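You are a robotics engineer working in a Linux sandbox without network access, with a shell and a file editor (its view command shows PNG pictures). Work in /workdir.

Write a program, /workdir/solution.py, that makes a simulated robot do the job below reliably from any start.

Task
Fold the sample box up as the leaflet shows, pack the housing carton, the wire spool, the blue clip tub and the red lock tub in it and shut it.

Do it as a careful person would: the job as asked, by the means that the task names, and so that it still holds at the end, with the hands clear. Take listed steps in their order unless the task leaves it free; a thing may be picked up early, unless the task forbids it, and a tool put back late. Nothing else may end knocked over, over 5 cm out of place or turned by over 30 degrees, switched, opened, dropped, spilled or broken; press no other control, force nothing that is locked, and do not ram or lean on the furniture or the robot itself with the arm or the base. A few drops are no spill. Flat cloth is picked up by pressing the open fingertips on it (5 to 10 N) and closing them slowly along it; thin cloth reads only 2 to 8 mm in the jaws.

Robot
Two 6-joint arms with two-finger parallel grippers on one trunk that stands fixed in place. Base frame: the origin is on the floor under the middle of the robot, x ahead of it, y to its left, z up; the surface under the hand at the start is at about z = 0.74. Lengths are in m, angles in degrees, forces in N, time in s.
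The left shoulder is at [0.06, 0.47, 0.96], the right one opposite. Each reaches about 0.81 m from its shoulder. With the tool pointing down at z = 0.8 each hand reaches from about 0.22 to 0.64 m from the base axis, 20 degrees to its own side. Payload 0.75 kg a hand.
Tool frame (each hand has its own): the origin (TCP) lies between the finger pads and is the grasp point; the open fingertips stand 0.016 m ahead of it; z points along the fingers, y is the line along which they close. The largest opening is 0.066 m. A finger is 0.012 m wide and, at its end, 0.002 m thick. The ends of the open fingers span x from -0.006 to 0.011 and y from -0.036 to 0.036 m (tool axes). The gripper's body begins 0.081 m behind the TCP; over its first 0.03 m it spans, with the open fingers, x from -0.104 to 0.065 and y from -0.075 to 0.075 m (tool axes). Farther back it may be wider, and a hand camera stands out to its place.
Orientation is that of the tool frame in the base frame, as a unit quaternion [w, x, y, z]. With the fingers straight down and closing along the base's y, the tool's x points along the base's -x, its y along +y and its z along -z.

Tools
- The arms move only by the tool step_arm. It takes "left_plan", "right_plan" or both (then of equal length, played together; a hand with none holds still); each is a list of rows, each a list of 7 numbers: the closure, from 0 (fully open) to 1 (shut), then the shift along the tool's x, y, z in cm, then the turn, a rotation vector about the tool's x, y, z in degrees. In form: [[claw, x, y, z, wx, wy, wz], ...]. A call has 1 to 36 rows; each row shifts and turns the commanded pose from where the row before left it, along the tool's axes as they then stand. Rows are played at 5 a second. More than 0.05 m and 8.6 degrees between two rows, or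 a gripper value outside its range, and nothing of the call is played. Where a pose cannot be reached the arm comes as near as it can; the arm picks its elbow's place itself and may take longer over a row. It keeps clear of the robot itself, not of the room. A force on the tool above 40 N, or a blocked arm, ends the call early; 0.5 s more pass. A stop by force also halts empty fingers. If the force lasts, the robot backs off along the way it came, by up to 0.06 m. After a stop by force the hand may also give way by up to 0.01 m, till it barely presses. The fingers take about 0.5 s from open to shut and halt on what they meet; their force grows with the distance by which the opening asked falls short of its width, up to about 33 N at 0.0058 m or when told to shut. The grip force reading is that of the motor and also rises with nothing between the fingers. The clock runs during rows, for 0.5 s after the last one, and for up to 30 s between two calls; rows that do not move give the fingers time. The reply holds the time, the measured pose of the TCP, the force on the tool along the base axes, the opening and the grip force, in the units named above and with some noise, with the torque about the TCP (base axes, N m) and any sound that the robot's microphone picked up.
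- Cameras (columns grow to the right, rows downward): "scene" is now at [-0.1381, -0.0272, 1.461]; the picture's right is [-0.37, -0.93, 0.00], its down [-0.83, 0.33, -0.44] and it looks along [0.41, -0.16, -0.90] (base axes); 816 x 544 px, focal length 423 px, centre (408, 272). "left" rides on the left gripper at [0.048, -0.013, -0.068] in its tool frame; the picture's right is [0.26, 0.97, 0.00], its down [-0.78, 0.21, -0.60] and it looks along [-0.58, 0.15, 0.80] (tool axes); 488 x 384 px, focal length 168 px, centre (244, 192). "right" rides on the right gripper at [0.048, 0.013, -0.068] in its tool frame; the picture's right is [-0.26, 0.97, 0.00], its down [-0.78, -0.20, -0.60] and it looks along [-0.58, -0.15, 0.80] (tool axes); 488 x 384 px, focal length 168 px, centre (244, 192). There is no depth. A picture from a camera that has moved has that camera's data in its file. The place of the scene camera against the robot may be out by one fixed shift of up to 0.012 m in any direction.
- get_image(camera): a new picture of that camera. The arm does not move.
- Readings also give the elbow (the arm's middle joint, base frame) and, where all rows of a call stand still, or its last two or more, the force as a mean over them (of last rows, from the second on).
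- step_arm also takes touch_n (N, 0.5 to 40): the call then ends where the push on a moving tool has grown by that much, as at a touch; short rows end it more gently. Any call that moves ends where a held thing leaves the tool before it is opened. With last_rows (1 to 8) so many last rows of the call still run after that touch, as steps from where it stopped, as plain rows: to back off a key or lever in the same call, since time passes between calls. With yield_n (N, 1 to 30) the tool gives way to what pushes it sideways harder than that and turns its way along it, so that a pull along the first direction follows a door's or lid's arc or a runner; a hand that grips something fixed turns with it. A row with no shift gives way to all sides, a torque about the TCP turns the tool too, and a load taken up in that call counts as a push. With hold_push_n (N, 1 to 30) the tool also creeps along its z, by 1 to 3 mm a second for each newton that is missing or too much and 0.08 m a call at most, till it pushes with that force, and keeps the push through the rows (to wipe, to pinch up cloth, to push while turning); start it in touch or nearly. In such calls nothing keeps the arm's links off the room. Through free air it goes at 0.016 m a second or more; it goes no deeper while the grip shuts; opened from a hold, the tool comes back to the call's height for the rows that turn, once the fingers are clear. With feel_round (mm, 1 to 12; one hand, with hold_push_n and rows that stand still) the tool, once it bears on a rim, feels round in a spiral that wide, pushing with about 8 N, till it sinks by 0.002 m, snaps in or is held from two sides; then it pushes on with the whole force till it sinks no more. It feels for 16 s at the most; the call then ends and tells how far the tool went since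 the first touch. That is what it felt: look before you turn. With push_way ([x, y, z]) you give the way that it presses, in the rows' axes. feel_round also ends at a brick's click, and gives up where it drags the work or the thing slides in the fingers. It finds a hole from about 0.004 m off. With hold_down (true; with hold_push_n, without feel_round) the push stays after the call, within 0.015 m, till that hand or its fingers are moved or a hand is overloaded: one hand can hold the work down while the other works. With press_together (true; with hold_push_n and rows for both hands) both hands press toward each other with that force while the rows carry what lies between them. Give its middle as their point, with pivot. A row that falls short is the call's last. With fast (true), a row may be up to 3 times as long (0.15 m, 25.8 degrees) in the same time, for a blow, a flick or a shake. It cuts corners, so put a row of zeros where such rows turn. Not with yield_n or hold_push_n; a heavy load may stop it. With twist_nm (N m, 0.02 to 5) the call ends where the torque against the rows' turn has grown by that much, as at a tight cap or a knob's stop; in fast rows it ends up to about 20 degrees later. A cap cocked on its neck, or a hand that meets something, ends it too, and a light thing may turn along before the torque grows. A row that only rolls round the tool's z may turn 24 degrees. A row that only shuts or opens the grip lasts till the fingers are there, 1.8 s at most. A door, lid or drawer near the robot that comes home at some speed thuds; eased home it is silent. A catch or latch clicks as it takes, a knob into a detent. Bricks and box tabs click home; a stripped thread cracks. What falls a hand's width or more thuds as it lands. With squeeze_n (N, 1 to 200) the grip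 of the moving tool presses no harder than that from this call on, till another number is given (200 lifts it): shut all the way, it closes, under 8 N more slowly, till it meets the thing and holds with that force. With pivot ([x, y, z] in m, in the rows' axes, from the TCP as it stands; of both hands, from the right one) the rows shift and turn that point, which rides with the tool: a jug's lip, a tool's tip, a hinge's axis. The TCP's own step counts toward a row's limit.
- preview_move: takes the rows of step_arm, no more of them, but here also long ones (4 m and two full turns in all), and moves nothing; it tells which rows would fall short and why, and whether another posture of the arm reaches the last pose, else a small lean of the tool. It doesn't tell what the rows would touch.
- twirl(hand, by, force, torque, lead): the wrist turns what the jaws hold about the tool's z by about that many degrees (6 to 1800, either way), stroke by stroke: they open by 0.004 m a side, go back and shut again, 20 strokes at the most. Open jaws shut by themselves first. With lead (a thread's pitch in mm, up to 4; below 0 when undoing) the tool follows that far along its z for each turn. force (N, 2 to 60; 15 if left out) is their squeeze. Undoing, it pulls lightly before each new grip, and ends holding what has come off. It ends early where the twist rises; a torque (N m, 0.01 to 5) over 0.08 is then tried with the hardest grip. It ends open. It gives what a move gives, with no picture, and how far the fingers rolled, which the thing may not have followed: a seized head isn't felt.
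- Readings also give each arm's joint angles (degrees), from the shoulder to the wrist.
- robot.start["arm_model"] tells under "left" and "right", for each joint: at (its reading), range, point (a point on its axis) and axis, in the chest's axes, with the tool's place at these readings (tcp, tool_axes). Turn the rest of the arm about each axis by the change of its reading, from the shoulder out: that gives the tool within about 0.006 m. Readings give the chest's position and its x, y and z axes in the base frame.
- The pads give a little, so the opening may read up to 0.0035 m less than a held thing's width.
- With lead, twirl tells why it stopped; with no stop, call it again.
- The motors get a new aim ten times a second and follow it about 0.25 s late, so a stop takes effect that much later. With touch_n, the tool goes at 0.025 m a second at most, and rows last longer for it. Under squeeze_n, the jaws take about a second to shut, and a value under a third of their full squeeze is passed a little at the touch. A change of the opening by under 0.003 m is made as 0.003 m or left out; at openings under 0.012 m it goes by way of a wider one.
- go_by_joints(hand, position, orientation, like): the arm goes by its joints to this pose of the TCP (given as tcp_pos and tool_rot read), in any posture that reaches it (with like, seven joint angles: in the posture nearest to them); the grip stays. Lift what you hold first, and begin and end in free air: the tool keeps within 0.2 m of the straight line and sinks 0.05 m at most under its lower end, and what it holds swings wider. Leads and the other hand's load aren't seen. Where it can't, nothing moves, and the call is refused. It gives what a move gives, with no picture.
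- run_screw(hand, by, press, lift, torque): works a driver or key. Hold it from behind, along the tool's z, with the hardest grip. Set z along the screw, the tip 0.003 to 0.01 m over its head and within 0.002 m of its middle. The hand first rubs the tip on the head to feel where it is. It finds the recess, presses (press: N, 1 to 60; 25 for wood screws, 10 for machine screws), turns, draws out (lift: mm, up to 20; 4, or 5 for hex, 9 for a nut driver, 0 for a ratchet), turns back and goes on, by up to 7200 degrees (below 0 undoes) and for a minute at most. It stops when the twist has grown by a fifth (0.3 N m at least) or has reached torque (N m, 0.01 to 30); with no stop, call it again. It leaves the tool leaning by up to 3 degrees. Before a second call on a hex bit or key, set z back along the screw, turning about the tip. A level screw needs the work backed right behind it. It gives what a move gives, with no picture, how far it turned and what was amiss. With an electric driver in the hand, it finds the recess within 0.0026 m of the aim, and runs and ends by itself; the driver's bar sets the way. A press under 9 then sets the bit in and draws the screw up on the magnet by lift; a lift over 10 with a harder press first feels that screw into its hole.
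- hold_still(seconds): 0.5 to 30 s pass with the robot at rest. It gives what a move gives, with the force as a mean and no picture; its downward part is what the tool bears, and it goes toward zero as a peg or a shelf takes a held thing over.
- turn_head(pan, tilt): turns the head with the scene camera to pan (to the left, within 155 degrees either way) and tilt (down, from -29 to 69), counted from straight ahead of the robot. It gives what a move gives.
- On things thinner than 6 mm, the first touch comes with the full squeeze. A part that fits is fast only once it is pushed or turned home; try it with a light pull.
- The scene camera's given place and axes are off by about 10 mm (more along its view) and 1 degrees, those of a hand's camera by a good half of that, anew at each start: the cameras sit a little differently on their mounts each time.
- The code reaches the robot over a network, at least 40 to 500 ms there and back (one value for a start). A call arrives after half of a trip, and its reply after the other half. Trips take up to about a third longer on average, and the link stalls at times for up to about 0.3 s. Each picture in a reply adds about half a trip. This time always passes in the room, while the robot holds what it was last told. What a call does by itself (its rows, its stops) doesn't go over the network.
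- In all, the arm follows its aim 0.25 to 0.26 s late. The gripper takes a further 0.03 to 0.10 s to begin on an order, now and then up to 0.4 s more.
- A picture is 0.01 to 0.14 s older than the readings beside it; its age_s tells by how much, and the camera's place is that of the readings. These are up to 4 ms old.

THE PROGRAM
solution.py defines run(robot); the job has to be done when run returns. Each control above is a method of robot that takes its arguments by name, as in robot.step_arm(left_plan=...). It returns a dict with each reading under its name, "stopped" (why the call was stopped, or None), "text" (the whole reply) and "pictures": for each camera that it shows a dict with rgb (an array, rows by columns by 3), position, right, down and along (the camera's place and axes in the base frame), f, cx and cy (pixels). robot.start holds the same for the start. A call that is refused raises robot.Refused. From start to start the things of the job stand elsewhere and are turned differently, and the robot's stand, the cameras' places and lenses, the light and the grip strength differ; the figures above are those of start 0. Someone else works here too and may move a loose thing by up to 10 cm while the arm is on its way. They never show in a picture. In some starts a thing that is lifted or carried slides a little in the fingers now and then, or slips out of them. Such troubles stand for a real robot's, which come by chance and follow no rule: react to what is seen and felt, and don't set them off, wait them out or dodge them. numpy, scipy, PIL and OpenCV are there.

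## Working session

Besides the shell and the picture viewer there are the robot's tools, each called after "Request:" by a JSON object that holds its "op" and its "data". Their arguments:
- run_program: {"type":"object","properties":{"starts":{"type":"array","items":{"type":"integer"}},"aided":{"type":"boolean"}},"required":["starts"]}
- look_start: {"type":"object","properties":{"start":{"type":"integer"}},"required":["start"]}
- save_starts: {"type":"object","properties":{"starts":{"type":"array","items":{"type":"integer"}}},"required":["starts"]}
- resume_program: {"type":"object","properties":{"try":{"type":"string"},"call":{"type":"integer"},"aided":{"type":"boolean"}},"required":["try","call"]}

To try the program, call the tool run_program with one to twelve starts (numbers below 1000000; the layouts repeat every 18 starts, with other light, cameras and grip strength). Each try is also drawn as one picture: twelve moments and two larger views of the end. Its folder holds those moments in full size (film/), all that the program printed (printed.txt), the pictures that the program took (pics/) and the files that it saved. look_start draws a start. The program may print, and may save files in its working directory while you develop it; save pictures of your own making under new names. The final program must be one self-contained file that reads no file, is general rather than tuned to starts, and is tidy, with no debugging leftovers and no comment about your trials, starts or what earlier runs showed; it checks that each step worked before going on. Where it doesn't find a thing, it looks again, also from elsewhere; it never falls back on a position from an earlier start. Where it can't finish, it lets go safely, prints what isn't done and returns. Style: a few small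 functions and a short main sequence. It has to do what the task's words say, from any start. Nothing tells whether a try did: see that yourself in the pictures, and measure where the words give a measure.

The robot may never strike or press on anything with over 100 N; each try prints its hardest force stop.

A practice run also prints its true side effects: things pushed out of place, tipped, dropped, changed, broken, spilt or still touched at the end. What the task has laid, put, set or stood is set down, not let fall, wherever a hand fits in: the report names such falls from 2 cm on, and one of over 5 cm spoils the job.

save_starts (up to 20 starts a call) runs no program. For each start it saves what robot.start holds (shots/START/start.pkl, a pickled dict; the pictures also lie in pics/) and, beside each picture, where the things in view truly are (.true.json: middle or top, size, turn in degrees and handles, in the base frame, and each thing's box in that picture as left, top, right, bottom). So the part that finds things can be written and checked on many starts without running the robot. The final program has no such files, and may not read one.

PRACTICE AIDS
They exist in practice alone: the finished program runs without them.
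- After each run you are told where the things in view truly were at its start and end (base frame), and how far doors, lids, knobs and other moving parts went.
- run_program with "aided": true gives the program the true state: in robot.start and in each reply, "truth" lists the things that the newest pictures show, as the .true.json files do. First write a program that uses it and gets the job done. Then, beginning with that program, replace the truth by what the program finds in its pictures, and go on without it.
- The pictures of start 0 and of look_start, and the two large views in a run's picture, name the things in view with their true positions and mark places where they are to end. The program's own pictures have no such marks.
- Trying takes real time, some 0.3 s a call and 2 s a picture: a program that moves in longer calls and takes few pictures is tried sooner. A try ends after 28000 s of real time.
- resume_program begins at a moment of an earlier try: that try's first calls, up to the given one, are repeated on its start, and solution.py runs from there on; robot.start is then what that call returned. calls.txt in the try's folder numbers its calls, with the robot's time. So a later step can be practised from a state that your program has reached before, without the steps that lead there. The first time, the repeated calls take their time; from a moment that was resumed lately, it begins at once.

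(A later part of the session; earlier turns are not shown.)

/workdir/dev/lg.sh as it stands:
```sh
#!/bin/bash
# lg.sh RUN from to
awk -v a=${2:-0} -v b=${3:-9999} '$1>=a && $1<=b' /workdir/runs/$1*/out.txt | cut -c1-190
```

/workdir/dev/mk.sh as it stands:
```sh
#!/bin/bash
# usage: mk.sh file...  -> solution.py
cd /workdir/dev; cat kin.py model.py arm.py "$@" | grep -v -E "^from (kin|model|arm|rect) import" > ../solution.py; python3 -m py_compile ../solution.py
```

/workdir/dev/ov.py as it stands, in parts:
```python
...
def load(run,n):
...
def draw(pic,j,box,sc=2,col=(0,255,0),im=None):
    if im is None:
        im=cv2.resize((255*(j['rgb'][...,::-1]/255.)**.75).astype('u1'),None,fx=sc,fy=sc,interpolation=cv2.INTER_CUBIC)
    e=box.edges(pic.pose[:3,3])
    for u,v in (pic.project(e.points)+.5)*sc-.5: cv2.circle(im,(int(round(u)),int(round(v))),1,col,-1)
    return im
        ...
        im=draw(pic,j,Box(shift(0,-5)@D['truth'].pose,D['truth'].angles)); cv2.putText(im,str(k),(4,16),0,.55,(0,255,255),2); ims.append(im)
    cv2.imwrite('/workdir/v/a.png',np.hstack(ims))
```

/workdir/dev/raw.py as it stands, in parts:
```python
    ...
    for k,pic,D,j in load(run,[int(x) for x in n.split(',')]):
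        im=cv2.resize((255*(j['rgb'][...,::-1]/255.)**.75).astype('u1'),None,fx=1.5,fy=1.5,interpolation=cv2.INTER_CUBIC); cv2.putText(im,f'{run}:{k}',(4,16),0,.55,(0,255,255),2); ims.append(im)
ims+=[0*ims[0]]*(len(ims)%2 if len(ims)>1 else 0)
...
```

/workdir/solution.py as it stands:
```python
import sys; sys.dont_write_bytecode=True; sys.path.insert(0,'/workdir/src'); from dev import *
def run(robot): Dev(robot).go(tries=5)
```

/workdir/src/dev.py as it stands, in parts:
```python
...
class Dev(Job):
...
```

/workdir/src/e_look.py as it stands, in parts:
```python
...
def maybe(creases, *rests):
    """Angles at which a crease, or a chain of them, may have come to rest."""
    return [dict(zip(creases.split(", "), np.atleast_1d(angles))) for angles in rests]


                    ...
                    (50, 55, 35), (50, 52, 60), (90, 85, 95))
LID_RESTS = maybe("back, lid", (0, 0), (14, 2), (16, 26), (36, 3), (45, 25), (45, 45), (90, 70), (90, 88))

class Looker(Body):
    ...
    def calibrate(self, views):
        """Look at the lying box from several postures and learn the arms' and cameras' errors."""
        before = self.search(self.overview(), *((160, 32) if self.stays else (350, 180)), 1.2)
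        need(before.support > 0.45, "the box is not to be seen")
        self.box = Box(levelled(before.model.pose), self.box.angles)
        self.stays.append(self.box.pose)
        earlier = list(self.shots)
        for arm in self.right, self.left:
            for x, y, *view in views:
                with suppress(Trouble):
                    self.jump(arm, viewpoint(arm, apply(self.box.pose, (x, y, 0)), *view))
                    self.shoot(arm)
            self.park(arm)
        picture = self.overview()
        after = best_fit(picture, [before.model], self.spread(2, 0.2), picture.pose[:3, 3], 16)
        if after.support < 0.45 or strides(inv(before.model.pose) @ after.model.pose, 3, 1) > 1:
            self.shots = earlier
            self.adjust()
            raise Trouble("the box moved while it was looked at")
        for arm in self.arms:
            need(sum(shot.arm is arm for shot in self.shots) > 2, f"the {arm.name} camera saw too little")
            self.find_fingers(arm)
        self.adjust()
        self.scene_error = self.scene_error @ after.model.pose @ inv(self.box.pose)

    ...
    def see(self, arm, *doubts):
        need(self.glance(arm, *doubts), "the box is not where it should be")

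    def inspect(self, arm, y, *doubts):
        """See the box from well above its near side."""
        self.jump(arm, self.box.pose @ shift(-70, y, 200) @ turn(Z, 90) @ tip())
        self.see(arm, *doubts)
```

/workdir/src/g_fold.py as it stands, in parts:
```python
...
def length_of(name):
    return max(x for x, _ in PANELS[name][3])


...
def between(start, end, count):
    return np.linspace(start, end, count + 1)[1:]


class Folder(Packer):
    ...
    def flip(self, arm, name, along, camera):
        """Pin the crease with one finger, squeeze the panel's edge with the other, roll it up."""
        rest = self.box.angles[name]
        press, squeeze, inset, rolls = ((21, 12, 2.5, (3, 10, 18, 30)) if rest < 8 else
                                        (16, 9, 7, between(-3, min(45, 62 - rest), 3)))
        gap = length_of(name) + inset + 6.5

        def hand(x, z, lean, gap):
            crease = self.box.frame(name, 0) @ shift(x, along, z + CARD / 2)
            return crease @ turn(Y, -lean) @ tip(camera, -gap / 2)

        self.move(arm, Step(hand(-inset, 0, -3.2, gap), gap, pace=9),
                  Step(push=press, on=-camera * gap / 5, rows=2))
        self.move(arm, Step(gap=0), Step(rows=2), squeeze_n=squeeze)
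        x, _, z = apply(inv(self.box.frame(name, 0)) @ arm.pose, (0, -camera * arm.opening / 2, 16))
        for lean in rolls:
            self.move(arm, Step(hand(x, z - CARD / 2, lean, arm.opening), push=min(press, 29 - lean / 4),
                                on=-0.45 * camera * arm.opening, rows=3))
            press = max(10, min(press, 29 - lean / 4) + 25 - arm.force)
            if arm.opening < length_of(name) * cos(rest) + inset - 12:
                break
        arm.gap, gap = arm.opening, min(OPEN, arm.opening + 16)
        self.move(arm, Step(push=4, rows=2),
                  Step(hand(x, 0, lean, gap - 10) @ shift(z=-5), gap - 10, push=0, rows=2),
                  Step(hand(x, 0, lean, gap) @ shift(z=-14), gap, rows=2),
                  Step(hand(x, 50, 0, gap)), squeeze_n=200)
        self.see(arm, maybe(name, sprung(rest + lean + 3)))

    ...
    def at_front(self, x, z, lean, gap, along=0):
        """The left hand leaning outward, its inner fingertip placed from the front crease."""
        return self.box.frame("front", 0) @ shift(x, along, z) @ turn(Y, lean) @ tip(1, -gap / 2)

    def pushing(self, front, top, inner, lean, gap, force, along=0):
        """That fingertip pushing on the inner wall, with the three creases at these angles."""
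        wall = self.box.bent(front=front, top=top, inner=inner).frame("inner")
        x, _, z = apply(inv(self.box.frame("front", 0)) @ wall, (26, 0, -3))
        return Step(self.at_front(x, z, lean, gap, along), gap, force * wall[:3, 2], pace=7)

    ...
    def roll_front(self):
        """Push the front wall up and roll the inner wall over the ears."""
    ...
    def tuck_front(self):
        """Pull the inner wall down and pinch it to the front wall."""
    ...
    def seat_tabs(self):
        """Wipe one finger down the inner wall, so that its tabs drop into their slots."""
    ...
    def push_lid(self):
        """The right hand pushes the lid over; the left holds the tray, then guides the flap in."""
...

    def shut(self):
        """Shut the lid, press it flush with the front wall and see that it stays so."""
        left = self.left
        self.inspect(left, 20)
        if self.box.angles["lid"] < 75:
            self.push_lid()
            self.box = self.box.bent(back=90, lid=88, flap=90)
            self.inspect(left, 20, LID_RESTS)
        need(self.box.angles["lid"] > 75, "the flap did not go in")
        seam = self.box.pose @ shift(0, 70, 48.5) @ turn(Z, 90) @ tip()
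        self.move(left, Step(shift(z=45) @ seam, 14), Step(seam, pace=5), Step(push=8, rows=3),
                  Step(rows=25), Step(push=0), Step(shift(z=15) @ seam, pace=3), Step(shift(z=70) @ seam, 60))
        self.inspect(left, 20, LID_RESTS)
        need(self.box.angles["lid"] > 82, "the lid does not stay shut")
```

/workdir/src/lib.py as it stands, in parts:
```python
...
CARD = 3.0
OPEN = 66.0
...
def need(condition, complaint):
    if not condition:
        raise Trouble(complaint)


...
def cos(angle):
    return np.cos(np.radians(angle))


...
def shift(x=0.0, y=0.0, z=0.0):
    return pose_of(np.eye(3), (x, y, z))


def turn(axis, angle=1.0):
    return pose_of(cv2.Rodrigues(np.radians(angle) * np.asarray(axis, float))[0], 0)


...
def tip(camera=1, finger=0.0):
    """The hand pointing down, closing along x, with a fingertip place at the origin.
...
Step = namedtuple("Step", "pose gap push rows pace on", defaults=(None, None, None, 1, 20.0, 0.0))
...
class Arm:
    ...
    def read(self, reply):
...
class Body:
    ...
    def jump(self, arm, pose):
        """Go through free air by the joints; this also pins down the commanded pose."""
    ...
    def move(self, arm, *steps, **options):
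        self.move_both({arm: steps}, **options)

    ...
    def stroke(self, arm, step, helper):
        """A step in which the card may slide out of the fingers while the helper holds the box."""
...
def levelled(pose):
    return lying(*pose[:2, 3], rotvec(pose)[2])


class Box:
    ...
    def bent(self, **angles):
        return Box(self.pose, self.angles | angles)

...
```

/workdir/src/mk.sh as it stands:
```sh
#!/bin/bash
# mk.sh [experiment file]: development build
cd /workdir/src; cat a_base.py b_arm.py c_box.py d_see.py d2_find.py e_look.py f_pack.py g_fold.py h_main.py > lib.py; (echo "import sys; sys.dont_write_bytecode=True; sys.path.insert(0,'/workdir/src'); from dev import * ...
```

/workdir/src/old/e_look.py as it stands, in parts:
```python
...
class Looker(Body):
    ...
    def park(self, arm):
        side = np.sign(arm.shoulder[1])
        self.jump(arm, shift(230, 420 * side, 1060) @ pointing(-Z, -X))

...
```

```bash
cd /workdir/dev; cat > t_l.py <<'E'
from ov import *
ims=[]
for a in sys.argv[1:]:
    run,n=a.split(':')
    for k,pic,D,j in load(run,[int(x) for x in n.split(',')]):
        B=Box(levelled(D['box'].pose),D['truth'].angles)
        im=draw(pic,j,B,2); cv2.putText(im,f'{run}:{k}',(4,16),0,.55,(0,255,255),2); ims.append(im[:520,150:900])
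ims+=[0*ims[0]]*(len(ims)%2 if len(ims)>1 else 0)
cv2.imwrite('/workdir/v/a.png',np.vstack([np.hstack(ims[i:i+2]) for i in range(0,len(ims),2)]))
E
python3 t_l.py 067_start0:384,417 067_start16:378,395
```

```text
(no output)
```

View /workdir/v/a.png

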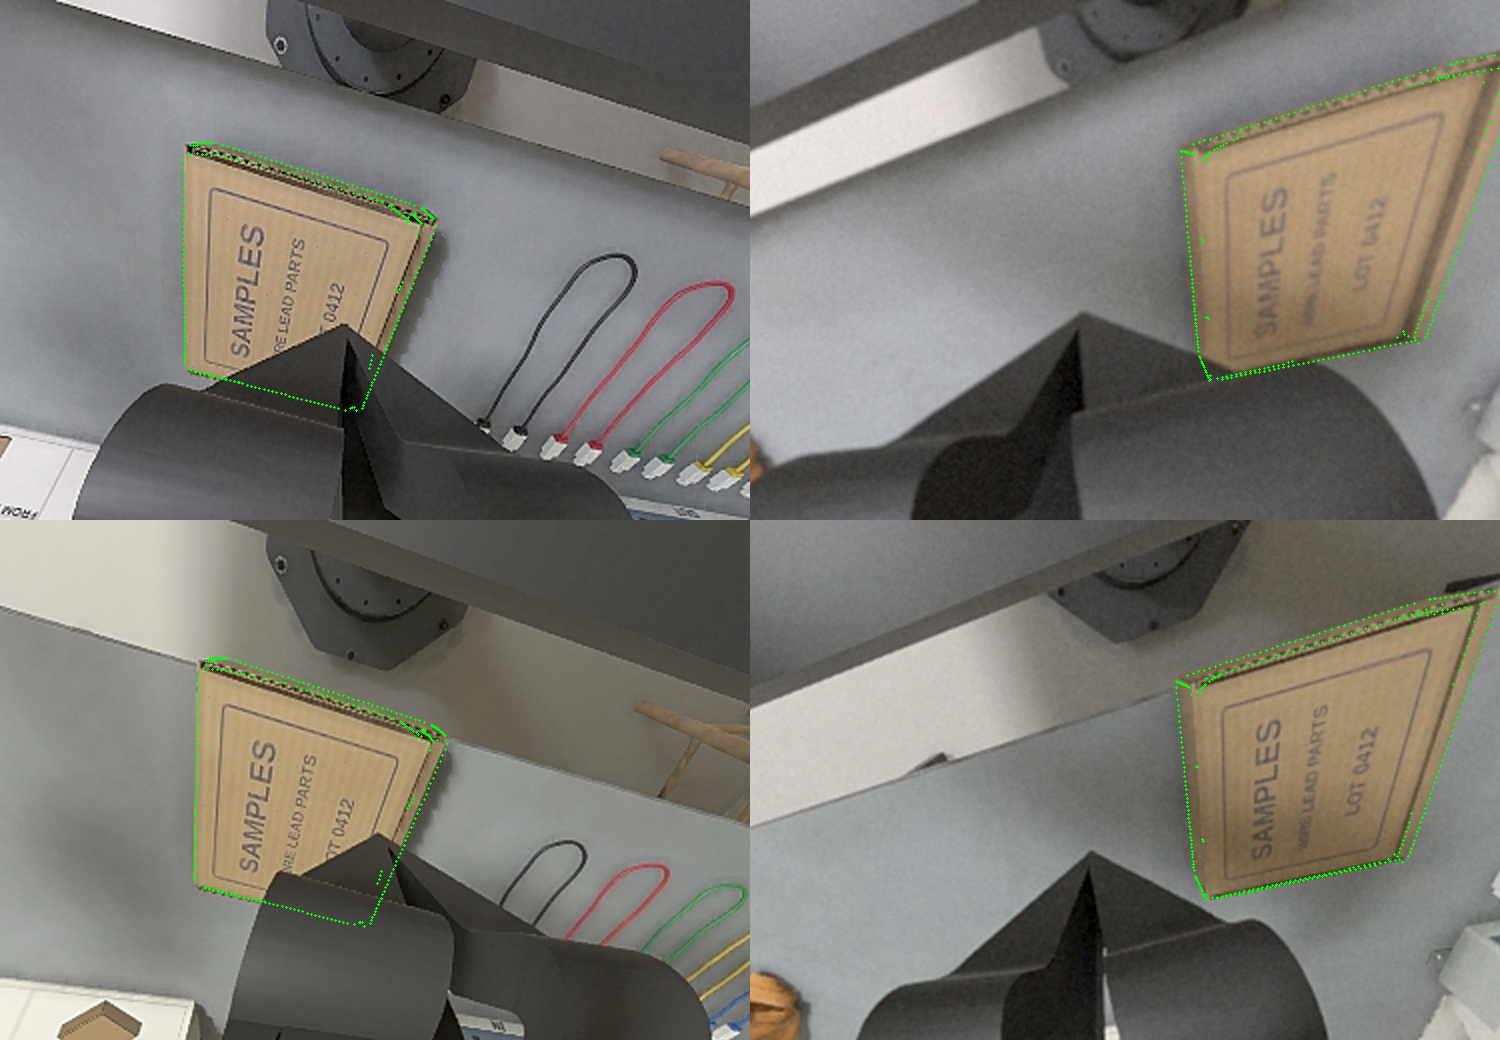

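```bash
cd /workdir; bash dev/lg.sh 067_start0 108 150 | grep -v 'LET GO' | cut -c1-130; echo; bash dev/lg.sh 067_start16 92 134 | grep -v 'LET GO' | cut -c1-130
```

```text
109 fit scene s0.97 -4.0,3.3,-0.5 -0.1,0.1,-0.1
111 fold_sid r -116,-42,45 e -0,-0,-0 g66/0 F7 
112 fit r s0.92 -3.9,5.1,-0.5 0.2,0.1,0.2
113 flip r -118,-43,-0 e -2,-3,0 g55/0 F33 
114 flip r -113,-43,-0 e -2,-3,0 g47/10 F28 @=399,-166,-1
115 flip r -113,-43,2 e -0,-3,0 g46/10 F24 ns=7
116 flip r -113,-43,5 e -0,-3,0 g46/10 F28 ns=13
117 flip r -112,-44,8 e 0,-3,0 g46/10 F32 ns=21 @=399,-165,-1
118 flip r -110,-44,13 e 0,-3,0 g45/10 F31 ns=32 @=400,-165,-1
119 flip r -125,-44,49 e 0,-0,-2 g61/0 F15 ns=10 @=405,-165,-2
120 fit r s0.92 -3.5,5.1,-0.4 0.2,0.1,0.8
121 flip r -115,-42,-0 e -2,-0,0 g61/0 F25 
122 flip r -115,-41,-0 e -4,-0,0 g56/5 F24 @=403,-165,-2
123 flip r -111,-42,7 e 3,-0,-1 g49/6 F16 ns=18
124 flip r -109,-41,13 e 0,0,0 g46/2 F10 ns=34 @=404,-165,-2 stopped in row 3 (right hand): the force on the tool passed its limit
124 TROUBLE stopped in row 3 (right hand): the force on the tool passed its limit at 40 N (the readings are from after the stop); 
125 release r -88,-42,62 e -0,-1,-5 g60/0 F9 ns=12 @=410,-164,-2
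126 let_go r -87,-42,153 e 1,-1,-4 g60/0 F7 
128 fit scene s0.97 -4.3,3.2,-0.4 -0.2,0.1,0.1
130 fit r s0.93 -3.9,3.8,0.5 0.1,-0.0,0.4
132 fit scene s0.97 -5.5,3.0,0.8 0.2,-0.2,0.4
134 fold_sid r -117,-44,48 e -0,-1,-0 g66/0 F7 
135 fit r s0.90 -4.0,5.1,-0.5 0.2,0.2,0.4
136 flip r -116,-43,-0 e -3,-2,0 g59/0 F26 
137 flip r -110,-43,-0 e -3,-2,0 g48/9 F22 @=404,-164,-2
138 flip r -109,-43,6 e 0,-2,0 g47/6 F23 ns=30
139 flip r -107,-44,12 e 1,-2,-0 r -1,-2,1 g46/7 F34 ns=46 @=405,-163,-2
140 flip r -102,-44,18 e 1,-2,1 g44/6 F30 ns=64
141 flip r -123,-43,50 e -2,-1,-1 g61/0 F15 ns=30 @=409,-163,-2
142 fit r s0.91 -2.9,4.8,-0.5 0.2,0.1,0.3
143 take_wal r -112,-41,6 e -0,-1,2 g40/0 F12 
144 take_wal r -95,-39,21 e -2,-1,-1 g2/33 F6 ns=74 @=407,-167,-3(2, 1)
146 roll r -77,-39,13 e 2,-2,-3 g2/33 F12 ns=135 @=414,-165,-1
147 roll r -93,-40,18 e -0,-3,-3 g2/33 F14 ns=80 @=409,-168,-3
148 carry r -94,-40,20 e -1,-1,-1 g2/33 F14 @=341,-38,-1(2, 1)
149 release r -103,-40,80 e 0,-1,-1 g60/0 F8 @=341,-38,-1
150 fit r s0.80 -3.0,3.9,-0.2 0.2,0.1,0.0
150 ===== 4 measure the box again 312

92 fit scene s0.96 5.3,2.0,-2.2 -0.1,0.2,-0.7
94 fold_sid r -107,-43,44 e -0,-2,-1 g66/0 F5 
95 fit r s0.89 2.2,2.1,-0.2 0.2,0.2,-0.3
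96 flip r -112,-45,0 e -2,-2,0 g58/0 F34 
97 flip r -107,-46,0 e -0,-2,0 g48/12 F27 @=394,-165,-1
98 flip r -107,-46,3 e -0,-2,0 g48/11 F24 ns=8
99 flip r -106,-46,6 e -0,-2,-0 g48/11 F27 ns=15
100 flip r -105,-46,9 e 0,-2,0 g48/13 F30 ns=23
101 flip r -104,-44,14 e 0,-1,0 g46/10 F32 ns=34 @=394,-165,-0
102 flip r -120,-45,50 e -1,-0,-1 g62/0 F12 ns=11 @=400,-165,-1
103 fit r s0.90 1.6,2.2,-0.2 0.1,0.1,0.3
104 flip r -110,-45,0 e -2,-1,1 g62/0 F28 
105 flip r -109,-45,0 e -4,-1,0 g58/7 F28 @=397,-165,-1
106 flip r -105,-44,7 e 4,-1,-1 g50/8 F19 ns=18
107 flip r -102,-44,13 e 1,-1,-0 r -1,-2,1 g49/7 F39 ns=35 @=398,-165,-1
108 flip r -103,-44,14 e 0,0,0 g48/4 F9  stopped in row 2 (right hand): the force on the tool passed its limit 
108 TROUBLE stopped in row 2 (right hand): the force on the tool passed its limit at 40 N (the readings are from after the stop); 
109 release r -78,-46,64 e -1,-2,-3 g61/0 F8 ns=14 @=402,-164,-1
110 let_go r -78,-46,153 e -0,-2,-3 g61/0 F8 
112 fit scene s0.97 5.6,1.6,-2.2 -0.1,0.2,-0.3
114 fit r s0.96 2.7,3.0,0.4 0.1,0.0,0.0
116 fit scene s0.96 4.8,1.7,-1.7 -0.1,0.2,-0.3
118 fold_sid r -107,-43,49 e 0,-1,-0 g66/0 F5 
119 fit r s0.89 2.2,1.6,-0.3 0.1,0.1,0.1
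120 flip r -109,-44,0 e -2,-1,1 g60/0 F31 
121 flip r -104,-44,0 e -2,-1,1 g49/8 F24 @=397,-164,-1
122 flip r -104,-44,7 e 0,-1,0 g48/7 F22 ns=32
123 flip r -101,-44,13 e 1,-1,-0 r -1,-2,1 g46/7 F35 ns=48
124 flip r -95,-44,18 e 1,-0,1 g44/7 F28 ns=66
125 flip r -118,-44,49 e -1,-1,-2 g60/0 F12 ns=31 @=403,-164,-1
126 fit r s0.89 2.4,1.9,0.1 0.1,0.0,-0.3
127 take_wal r -107,-42,5 e -1,0,1 g41/0 F9 
128 take_wal r -89,-42,21 e -2,-1,-1 g2/24 F5 ns=73 @=401,-167,-2(4, 2)
130 roll r -75,-41,10 e 2,-3,-5 g2/24 F6 ns=134 @=410,-167,-0
131 roll r -87,-42,18 e -1,-1,-3 g2/24 F13 ns=79 @=401,-167,-2(2, 1)
132 carry r -87,-41,20 e 0,-0,-1 g2/24 F10 @=337,-34,-0(4, 2)
133 release r -99,-42,79 e -1,1,-1 g60/0 F8 @=338,-33,-1
134 fit r s0.81 2.3,1.6,-0.6 -0.0,0.1,0.3
134 ===== 4 measure the box again 268
```

```bash
cd /workdir; bash dev/lg.sh 067_start11 226 275 | grep -v 'LET GO' | cut -c1-130; for s in 0 16; do grep -E 'roll_fro|tuck_fro|seat_tab|fold_fro' runs/067_start$s/out.txt | cut -c1-130; echo; done
```

```text
228 pin r 1,-40,82 e -2,-0,0 g60/0 F6 
229 fit r s0.86 3.2,-4.7,0.3 0.1,0.1,-1.1
230 pin r -0,-42,2 e -3,-1,0 r -1,-1,2 g0/17 F19 
231 roll_fro l 1,107,75 e -2,-3,1 g0/16 F10 front=65 top=6 inner=5 @=330,-28,0
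232 roll_fro l -1,71,64 e -4,-3,1 g37/0 F16 fs=78 ffe=117 nfe=117 front=95 top=17 inner=12
233 roll_fro l -1,69,57 e -4,-4,4 g46/2 F15 nfe=119 top=29
234 roll_fro l 1,73,47 e -2,-3,4 g52/2 F14 ffe=105 nfe=105 front=93 top=46
235 roll_fro l 2,75,39 e -2,-2,5 g52/3 F15 fs=85 ns=85 ffe=107 nfe=108 front=90 top=73
236 tuck_fro l 5,61,33 e 2,1,6 g42/1 F21 fs=92 ns=92 ffe=105 nfe=106 top=89
237 tuck_fro l 4,60,36 e 2,-3,15 g37/3 F29 inner=16 @=331,-28,0
238 tuck_fro l 4,60,35 e 2,-6,21 r -2,-1,-1 g33/6 F38 ffe=103 nfe=104 top=71 inner=47
239 tuck_fro l 3,68,18 e 1,-3,5 g20/13 F20 fs=90 ns=90 ffe=90 nfe=90 top=97 inner=61
240 tuck_fro l 3,69,18 e 1,-6,9 g19/20 F20 inner=64
240 TROUBLE the left hand lost the card holds<tuck_front<fold_front<attempt
241 release l 3,75,69 e 1,1,-0 g60/0 F8 fs=80 ns=79 ffe=84 nfe=85 front=51 top=54 inner=33
242 let_go l 4,76,157 e 1,2,-2 g60/0 F6 
243 let_go r 1,-39,91 e -1,0,-0 g0/16 F8 
246 fit scene s0.67 5.4,-4.4,-1.2 -0.2,0.2,-0.8 front=27/51 top=0/54 inner=0/33
248 fit l s0.86 3.4,-5.4,0.0 -0.1,0.1,-0.7 top=47/54 inner=11/33
250 fit scene s0.84 5.4,-3.9,-1.2 -0.3,0.2,-0.9 top=47/54 inner=11/33
253 pin r 4,-41,80 e -0,-1,-1 g60/0 F5 
254 fit r s0.89 3.2,-4.2,0.3 0.1,0.1,-0.5 top=47/54 inner=11/33
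255 pin r 2,-42,2 e -1,-1,0 g0/16 F20 @=331,-27,0
256 roll_fro l 4,62,42 e 1,2,3 g53/13 F25 ffe=87 nfe=88 front=77 top=39 inner=57 @=331,-28,0
257 tuck_fro l 5,62,30 e 1,2,3 g47/19 F21 fs=86 ns=86 top=46 inner=71
258 tuck_fro l 5,62,23 e 1,-0,1 g39/13 F13 fs=89 ns=89 ffe=89 front=81 top=35 inner=96
259 tuck_fro l 1,69,5 e 0,0,0 g31/0 F2 front=88 top=66 inner=92 stopped in row 2 (left hand): the held thing left the tool; the co
260 tuck_fro r 2,-42,2 e -1,-1,0 r -1,-1,2 g0/16 F21 
261 tuck_fro l 1,68,6 e -3,2,-8 g31/1 F6 inner=90
262 tuck_fro l 1,71,6 e 0,0,0 g16/4 F4 nfe=90 top=75 inner=96 stopped in row 1 (left hand): the held thing left the tool; the comm
263 tuck_fro r 2,-41,2 e -1,-1,0 r -1,-1,2 g0/16 F20 
264 tuck_fro l 1,71,6 e -3,0,-6 g16/3 F22 
265 tuck_fro l 2,74,6 e -2,0,-3 g9/16 F19 front=90 top=72 inner=108
266 seat_tab l 4,80,25 e 0,2,-4 g22/0 F8 top=76 inner=103 @=331,-27,0
267 seat_tab l 3,79,8 e 1,4,-5 g22/1 F7 top=80 inner=99 @=332,-23,0 heard: click, click
267 seat_tab r 6,-54,2 e 4,-9,-0 r -1,-1,2 g0/17 F28  heard: click, click
268 seat_tab l 3,70,12 e -0,1,-2 g22/0 F17 
269 release l 2,69,71 e -1,1,-4 g60/0 F7 
270 unpin r 3,-49,99 e -1,-0,-3 g0/16 F7 @=330,-20,0
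273 fit l s0.67 -1.2,-5.7,-0.2 0.0,0.1,0.0 fs=80/89 ns=79/89 ffe=82/90 inner=93/99
274 fold_fro l -1,72,48 e 0,1,-1 g0/15 F29 top=89 inner=90
275 fold_fro l 8,71,105 e 1,3,-3 g60/0 F8 @=323,-17,1
275 ===== 8 fold the back wall, the wings and the flap 658
242 roll_fro l -9,113,74 e -2,-3,1 g0/26 F9 front=64 top=6 inner=6 @=340,-39,-2
243 roll_fro l -11,78,63 e -4,-2,1 g38/0 F16 ffe=116 nfe=117 front=94 top=16 inner=12
244 roll_fro l -10,75,57 e -4,-4,4 g46/2 F16 fs=78 ns=78 nfe=119 top=28
245 roll_fro l -9,79,46 e -2,-3,3 g51/3 F17 ffe=104 nfe=104 top=48
246 roll_fro l -10,82,39 e -2,-0,5 g51/3 F16 fs=85 ns=85 ffe=106 nfe=106 front=90 top=74 @=341,-39,-2
247 tuck_fro l -6,68,33 e 1,2,6 g42/1 F21 fs=91 ns=92 ffe=101 top=89
248 tuck_fro l -5,66,36 e 2,-3,15 g36/2 F29 nfe=104 top=87 inner=18
249 tuck_fro l -9,74,9 e -2,2,-4 g30/2 F15 ns=90 ffe=90 nfe=90 top=97 inner=61
250 tuck_fro l -9,74,10 e -3,-2,-2 g19/14 F21 fs=89 top=84 inner=81 @=340,-38,-2
251 tuck_fro l -10,79,11 e -2,-1,2 g8/21 F16 ns=88 top=72 inner=108 @=341,-38,-2
252 seat_tab l -8,85,24 e -1,1,-5 g22/1 F8 top=76 inner=103 @=340,-37,-2
253 seat_tab l -7,85,9 e 1,3,-3 g22/0 F3 top=80 inner=99 @=341,-34,-2 heard: click, click
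253 seat_tab r -4,-45,2 e 2,-7,1 r -1,-1,2 g0/26 F26  heard: click, click
254 seat_tab l -8,77,12 e -1,2,-2 g22/0 F18 
260 fold_fro l -4,80,49 e 2,1,0 g0/26 F34 top=89 inner=90
261 fold_fro l -8,79,108 e 1,1,-1 g60/0 F8 @=344,-30,-2

226 roll_fro l -1,111,75 e -2,-4,2 g0/21 F9 front=66 top=6 inner=5 @=338,-37,-2
227 roll_fro l -2,76,63 e -4,-3,1 g38/0 F17 fs=78 ns=78 ffe=117 nfe=118 front=95 top=18 inner=12
228 roll_fro l -2,73,57 e -4,-5,4 g46/2 F16 ffe=113 top=31
229 roll_fro l -1,78,47 e -3,-4,4 g52/2 F15 ffe=104 nfe=104 front=92 top=50
230 roll_fro l -0,80,37 e -2,-1,3 g51/3 F16 fs=88 ns=88 front=86 top=83
231 tuck_fro l 5,66,33 e 3,0,6 g42/2 F19 fs=92 ns=92 ffe=101 nfe=102 top=92 inner=14
232 tuck_fro l 5,67,35 e 3,-2,14 g38/5 F32 top=84 inner=28 @=338,-38,-2
233 tuck_fro l 4,68,23 e 2,-5,10 g32/5 F15 fs=86 ffe=93 nfe=98 front=91 top=53 inner=87
234 tuck_fro l 1,75,9 e -1,-2,-3 g18/5 F28 fs=88 ns=88 ffe=90 nfe=90 front=89 top=80
235 tuck_fro l 1,79,10 e -0,-1,1 g8/24 F19 top=70 inner=110 @=339,-38,-2
236 seat_tab l 3,85,26 e -0,1,-3 g23/0 F8 top=72 inner=106 @=338,-36,-1
237 seat_tab l 2,84,10 e 1,2,-2 g22/0 F7 top=79 inner=100 @=339,-33,-2
237 seat_tab r 6,-45,3 e 4,-6,2 r -1,-1,2 g0/20 F27 
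238 seat_tab l 1,76,13 e -0,1,-1 g22/0 F19 
244 fold_fro l 2,80,49 e 0,1,0 g0/21 F30 top=88 inner=91 heard: click, click
245 fold_fro l 11,79,106 e 2,3,-2 g60/0 F8 top=90 inner=89 @=333,-27,-1
```

```bash
cd /workdir/src; python3 - <<'E'
def sub(f,a,b):
    s=open(f).read(); assert s.count(a)==1,(f,a,s.count(a)); open(f,'w').write(s.replace(a,b))
sub('g_fold.py','''        press, squeeze, inset, rolls = ((21, 12, 2.5, (3, 10, 18, 30)) if rest < 8 else
                                        (16, 9, 7, between(-3, min(45, 62 - rest), 3)))
''','''        press, most, squeeze, inset, rolls = ((21, 29, 12, 2.5, (3, 10, 18, 30)) if rest < 8 else
                                              (16, 22, 9, 7, between(-3, min(45, 62 - rest), 3)))
''')
sub('g_fold.py','''        for lean in rolls:
            self.move(arm, Step(hand(x, z - CARD / 2, lean, arm.opening), push=min(press, 29 - lean / 4),
                                on=-0.45 * camera * arm.opening, rows=3))
            press = max(10, min(press, 29 - lean / 4) + 25 - arm.force)
            if arm.opening < length_of(name) * cos(rest) + inset - 12:
                break
''','''        with suppress(Trouble):
            for lean in rolls:
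                press = min(press, most - lean / 4)
                self.move(arm, Step(hand(x, z - CARD / 2, lean, arm.opening), push=press,
                                    on=-0.45 * camera * arm.opening, rows=3))
                press = max(10, press + 25 - arm.force)
                need(arm.opening > length_of(name) * cos(rest) + inset - 12, "the edge slipped")
''')
s=open('g_fold.py').read()
a=s.index('    def shut(self):')
s=s[:a]+'''    def shut(self):
        """Shut the lid, press it flush with the front wall and see from behind that it stays so."""
        left, right = self.arms
        self.inspect(left, 20)
        if self.box.angles["back"] + self.box.angles["lid"] < 165:
            self.push_lid()
        seam = self.box.pose @ shift(0, 70, 48.5) @ turn(Z, 90) @ tip()
        self.jump(left, shift(z=70) @ seam)
        self.move(left, Step(shift(z=45) @ seam, 14), Step(seam, pace=5), Step(push=8, rows=3),
                  Step(rows=25), Step(push=0), Step(shift(z=15) @ seam, pace=3), Step(shift(z=70) @ seam, 60))
        self.park()
        self.box = self.box.bent(back=88, lid=92, flap=88)
        self.jump(right, self.box.pose @ shift(50, -130, 150) @ turn(Z, -15) @ turn(X, 55) @ tip(-1))
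        self.move(right, Step(gap=OPEN, rows=3))
        self.see(right, LID_RESTS, maybe("flap", 20))
        need(self.box.angles["back"] + self.box.angles["lid"] > 174 and self.box.angles["flap"] > 60,
             "the lid does not stay shut")
'''
open('g_fold.py','w').write(s)
sub('e_look.py','(90, 70), (90, 88))','(88, 75), (88, 92))')
E
cat > /tmp/e.py <<'E'
def run(robot):
    s=Dev(robot,resume='067_start11'); left,right=s.arms
    try:
        s.roll_front()
        s.stroke(left, Step(s.at_front(-36.5, 35.5, 25, 42), 42, 5, pace=5), right)
        for way in [(68,58,8,30,46,0),(74,75,12,28,46,3)]: s.stroke(left, s.pushing(*way), right)
        s.tuck_front(); s.seat_tabs()
    except Trouble as t: print(t)
E
bash mk.sh /tmp/e.py; cd ../dev; python3 dry2.py 2 17 2>&1 | cut -c1-300
```

```text
done 11 0
2 720 s lviews5 lbct0 lhc12 lws30 rrlt30 lws22 lhc12 lbct0 rrlt0 | cpu 16
done 11 0
17 668 s lbct0 lws22 lhc12 lbct0 lrlt0 | cpu 14
```

Request:
{"op": "resume_program", "data": {"try": "067_start11", "call": 230, "aided": true}}

```text
start 11: the program ran to its end; ended at 565 s after 13 calls; force stops 4, the hardest at 61 N; side effects: sample box right front ear is still touched; picture: runs/068_start11/film.png
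truly, at the start (base frame, m): sample box middle [0.38, -0.273, 0.741], turned 149.0 degrees; housing carton middle [0.543, 0.16, 0.751], turned 7.0 degrees; sample box inside top [0.379, -0.275, 0.743], turned 149.0 degrees; wire spool middle [0.308, 0.141, 0.751], turned -15.0 degrees; blue clip tub middle [0.362, 0.002, 0.751], turned 57.0 degrees; red lock tub middle [0.276, -0.046, 0.751], turned -47.0 degrees; sample box right front ear middle [0.34, -0.125, 0.741], turned to -0.0 degrees (shut 90.0, open 0.0); sample box right side middle [0.285, -0.217, 0.741], turned to 0.0 degrees (shut 90.0, open 0.0); sample box front wall middle [0.434, -0.183, 0.741], turned to -0.0 degrees (shut 90.0, open 0.0); sample box inner wall middle [0.461, -0.137, 0.741], turned to 0.0 degrees (shut 90.0, open 0.0); sample box wall top middle [0.448, -0.16, 0.741], turned to -0.0 degrees (shut 90.0, open 0.0); black lead plug middle [0.417, 0.256, 0.746], turned -90.0 degrees; sample box back wall middle [0.327, -0.364, 0.741], turned to -0.0 degrees (shut 90.0, open 0.0); sample box right back ear middle [0.232, -0.308, 0.741], turned to 0.0 degrees (shut 90.0, open 0.0); sample box left side middle [0.475, -0.329, 0.741], turned to 0.0 degrees (shut 90.0, open 0.0); black test lead middle [0.298, 0.279, 0.743]
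truly, at the end (base frame, m): sample box middle [0.375, -0.239, 0.744], turned 152.0 degrees; housing carton middle [0.543, 0.16, 0.751], turned 7.0 degrees; sample box inside top [0.374, -0.241, 0.745], turned 152.0 degrees; wire spool middle [0.45, 0.164, 0.751], turned -1.0 degrees; blue clip tub middle [0.516, 0.038, 0.751], turned 71.0 degrees; red lock tub middle [0.488, 0.105, 0.751], turned -22.0 degrees; sample box right front ear middle [0.327, -0.093, 0.741], turned to -0.1 degrees (shut 90.0, open 0.0); sample box wall top middle [0.436, -0.122, 0.744], turned to -0.0 degrees (shut 90.0, open 0.0); sample box front wall middle [0.424, -0.146, 0.744], turned to 0.1 degrees (shut 90.0, open 0.0); sample box inner wall middle [0.448, -0.098, 0.744], turned to 0.0 degrees (shut 90.0, open 0.0); sample box right side middle [0.277, -0.188, 0.742], turned to 1.3 degrees (shut 90.0, open 0.0); black lead plug middle [0.417, 0.256, 0.746], turned -90.0 degrees; black test lead middle [0.298, 0.279, 0.743]; black lead plug middle [0.417, 0.302, 0.746], turned -90.0 degrees; sample box left front ear middle [0.52, -0.193, 0.757], turned to -0.4 degrees (shut 90.0, open 0.0); sample box right back ear middle [0.229, -0.281, 0.742], turned to 1.2 degrees (shut 90.0, open 0.0)
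truly, parts that move: sample box right front ear turns from 90 (shut) to 0 (open) degrees: -0 at the start, -0.1 to 1.2 on the way, -0.1 at the end; sample box right side turns from 90 (shut) to 0 (open) degrees: 0 at the start, 0 to 17.3 on the way, 1.3 at the end; sample box front wall turns from 90 (shut) to 0 (open) degrees: -0 at the start, -0 to 1.2 on the way, 0.1 at the end; sample box inner wall turns from 90 (shut) to 0 (open) degrees: 0 at the start, 0 to 0 on the way, 0 at the end; sample box wall top turns from 90 (shut) to 0 (open) degrees: -0 at the start, -0.2 to -0 on the way, -0 at the end; sample box back wall turns from 90 (shut) to 0 (open) degrees: -0 at the start, -1.1 to 5.3 on the way, 0.1 at the end; sample box right back ear turns from 90 (shut) to 0 (open) degrees: 0 at the start, 0 to 4 on the way, 1.2 at the end; sample box left side turns from 90 (shut) to 0 (open) degrees: 0 at the start, 0 to 64.4 on the way, 29.3 at the end
the left hand lost the card
```

```bash
cd /workdir; bash dev/lg.sh 068 | cut -c1-140
```

```text
221 resumed at 537.7 539.0
222 roll_fro l -180,331,153 e 4,61,80 g0/16 F8 fs=80 fbe=90 @=375,-239,-27(2, 1) hc@=543,160,0 ws@=450,164,0 bct@=516,38,0 rlt@=488,105,0
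223 roll_fro l -172,299,135 e -4,62,74 g38/0 F11 
224 roll_fro l -171,301,123 e -4,65,71 g46/0 F12 
225 roll_fro l -174,309,111 e -4,69,68 r 1,0,-2 g49/0 F12 
226 roll_fro l -176,315,99 e -6,76,66 r 2,1,-2 g49/0 F12 
227 run l -170,300,92 e -8,74,65 r 2,1,-2 g44/0 F13 
228 run l -176,327,133 e 2,70,75 g47/0 F14 
229 run l -178,313,118 e -6,68,69 r 1,1,-2 g47/0 F13 
230 tuck_fro l -170,300,92 e -8,74,65 r 2,2,-2 g44/0 F12 
231 tuck_fro l -170,304,85 e -6,76,64 r 2,1,-1 g36/0 F14 
232 tuck_fro l -170,305,77 e -5,74,64 g30/0 F16 
233 tuck_fro l -168,308,80 e -1,74,68 g17/0 F10 
234 tuck_fro l -173,306,81 e -0,71,72 g0/17 F18 @=375,-239,-28(2, 1)
```

```bash
cd /workdir; ls src dev; cat src/final.sh src/mk.sh; wc -l src/*.py
```

```text
dev:
a1.py
a2.py
a3.py
a4.py
a5.py
a5b.py
a6.py
a7.py
a8.py
arm.py
bare.pkl
common.py
dry.py
dry2.py
dryall.sh
e1.py
e2.py
e3.py
e4.py
e5.py
e6.py
e7.py
e8.py
e9.py
fake.py
fits.pkl
g.pkl
kin.py
lg.sh
maps.py
mk.sh
model.py
mont.py
ov.py
plans.py
raw.py
rect.py
st.py
t_b.py
t_e.py
t_h.py
t_it.py
t_items.py
t_l.py
t_m.py
t_p.py
t_s.py
t_s2.py
t_see.py
t_w.py

src:
a_base.py
b_arm.py
c_box.py
d2_find.py
d_see.py
dev.py
e_look.py
f_pack.py
final.sh
g_fold.py
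h_main.py
lib.py
mk.sh
old
rs.sh
#!/bin/bash
# builds the self-contained program without the development hooks
cd /workdir/src; bash mk.sh; python3 - <<'P'
import re
s=open('lib.py').read()
s=re.sub(r'    def note_\w+\(self, \*a\):\n        pass\n\n','',s)
s=re.sub(r' *self\.note_\w+\(.*\)\n','',s)
assert 'note_' not in s
open('../solution.py','w').write(s); compile(s,'s','exec')
P
#!/bin/bash
# mk.sh [experiment file]: development build
cd /workdir/src; cat a_base.py b_arm.py c_box.py d_see.py d2_find.py e_look.py f_pack.py g_fold.py h_main.py > lib.py; (echo "import sys; sys.dont_write_bytecode=True; sys.path.insert(0,'/workdir/src'); from dev import *"; cat "${@:-/dev/null}") > ../solution.py; python3 -B -c "import dev"
   107 src/a_base.py
   221 src/b_arm.py
   154 src/c_box.py
   110 src/d2_find.py
   193 src/d_see.py
    90 src/dev.py
   182 src/e_look.py
   186 src/f_pack.py
   461 src/g_fold.py
    95 src/h_main.py
  1709 src/lib.py
  3508 total
```

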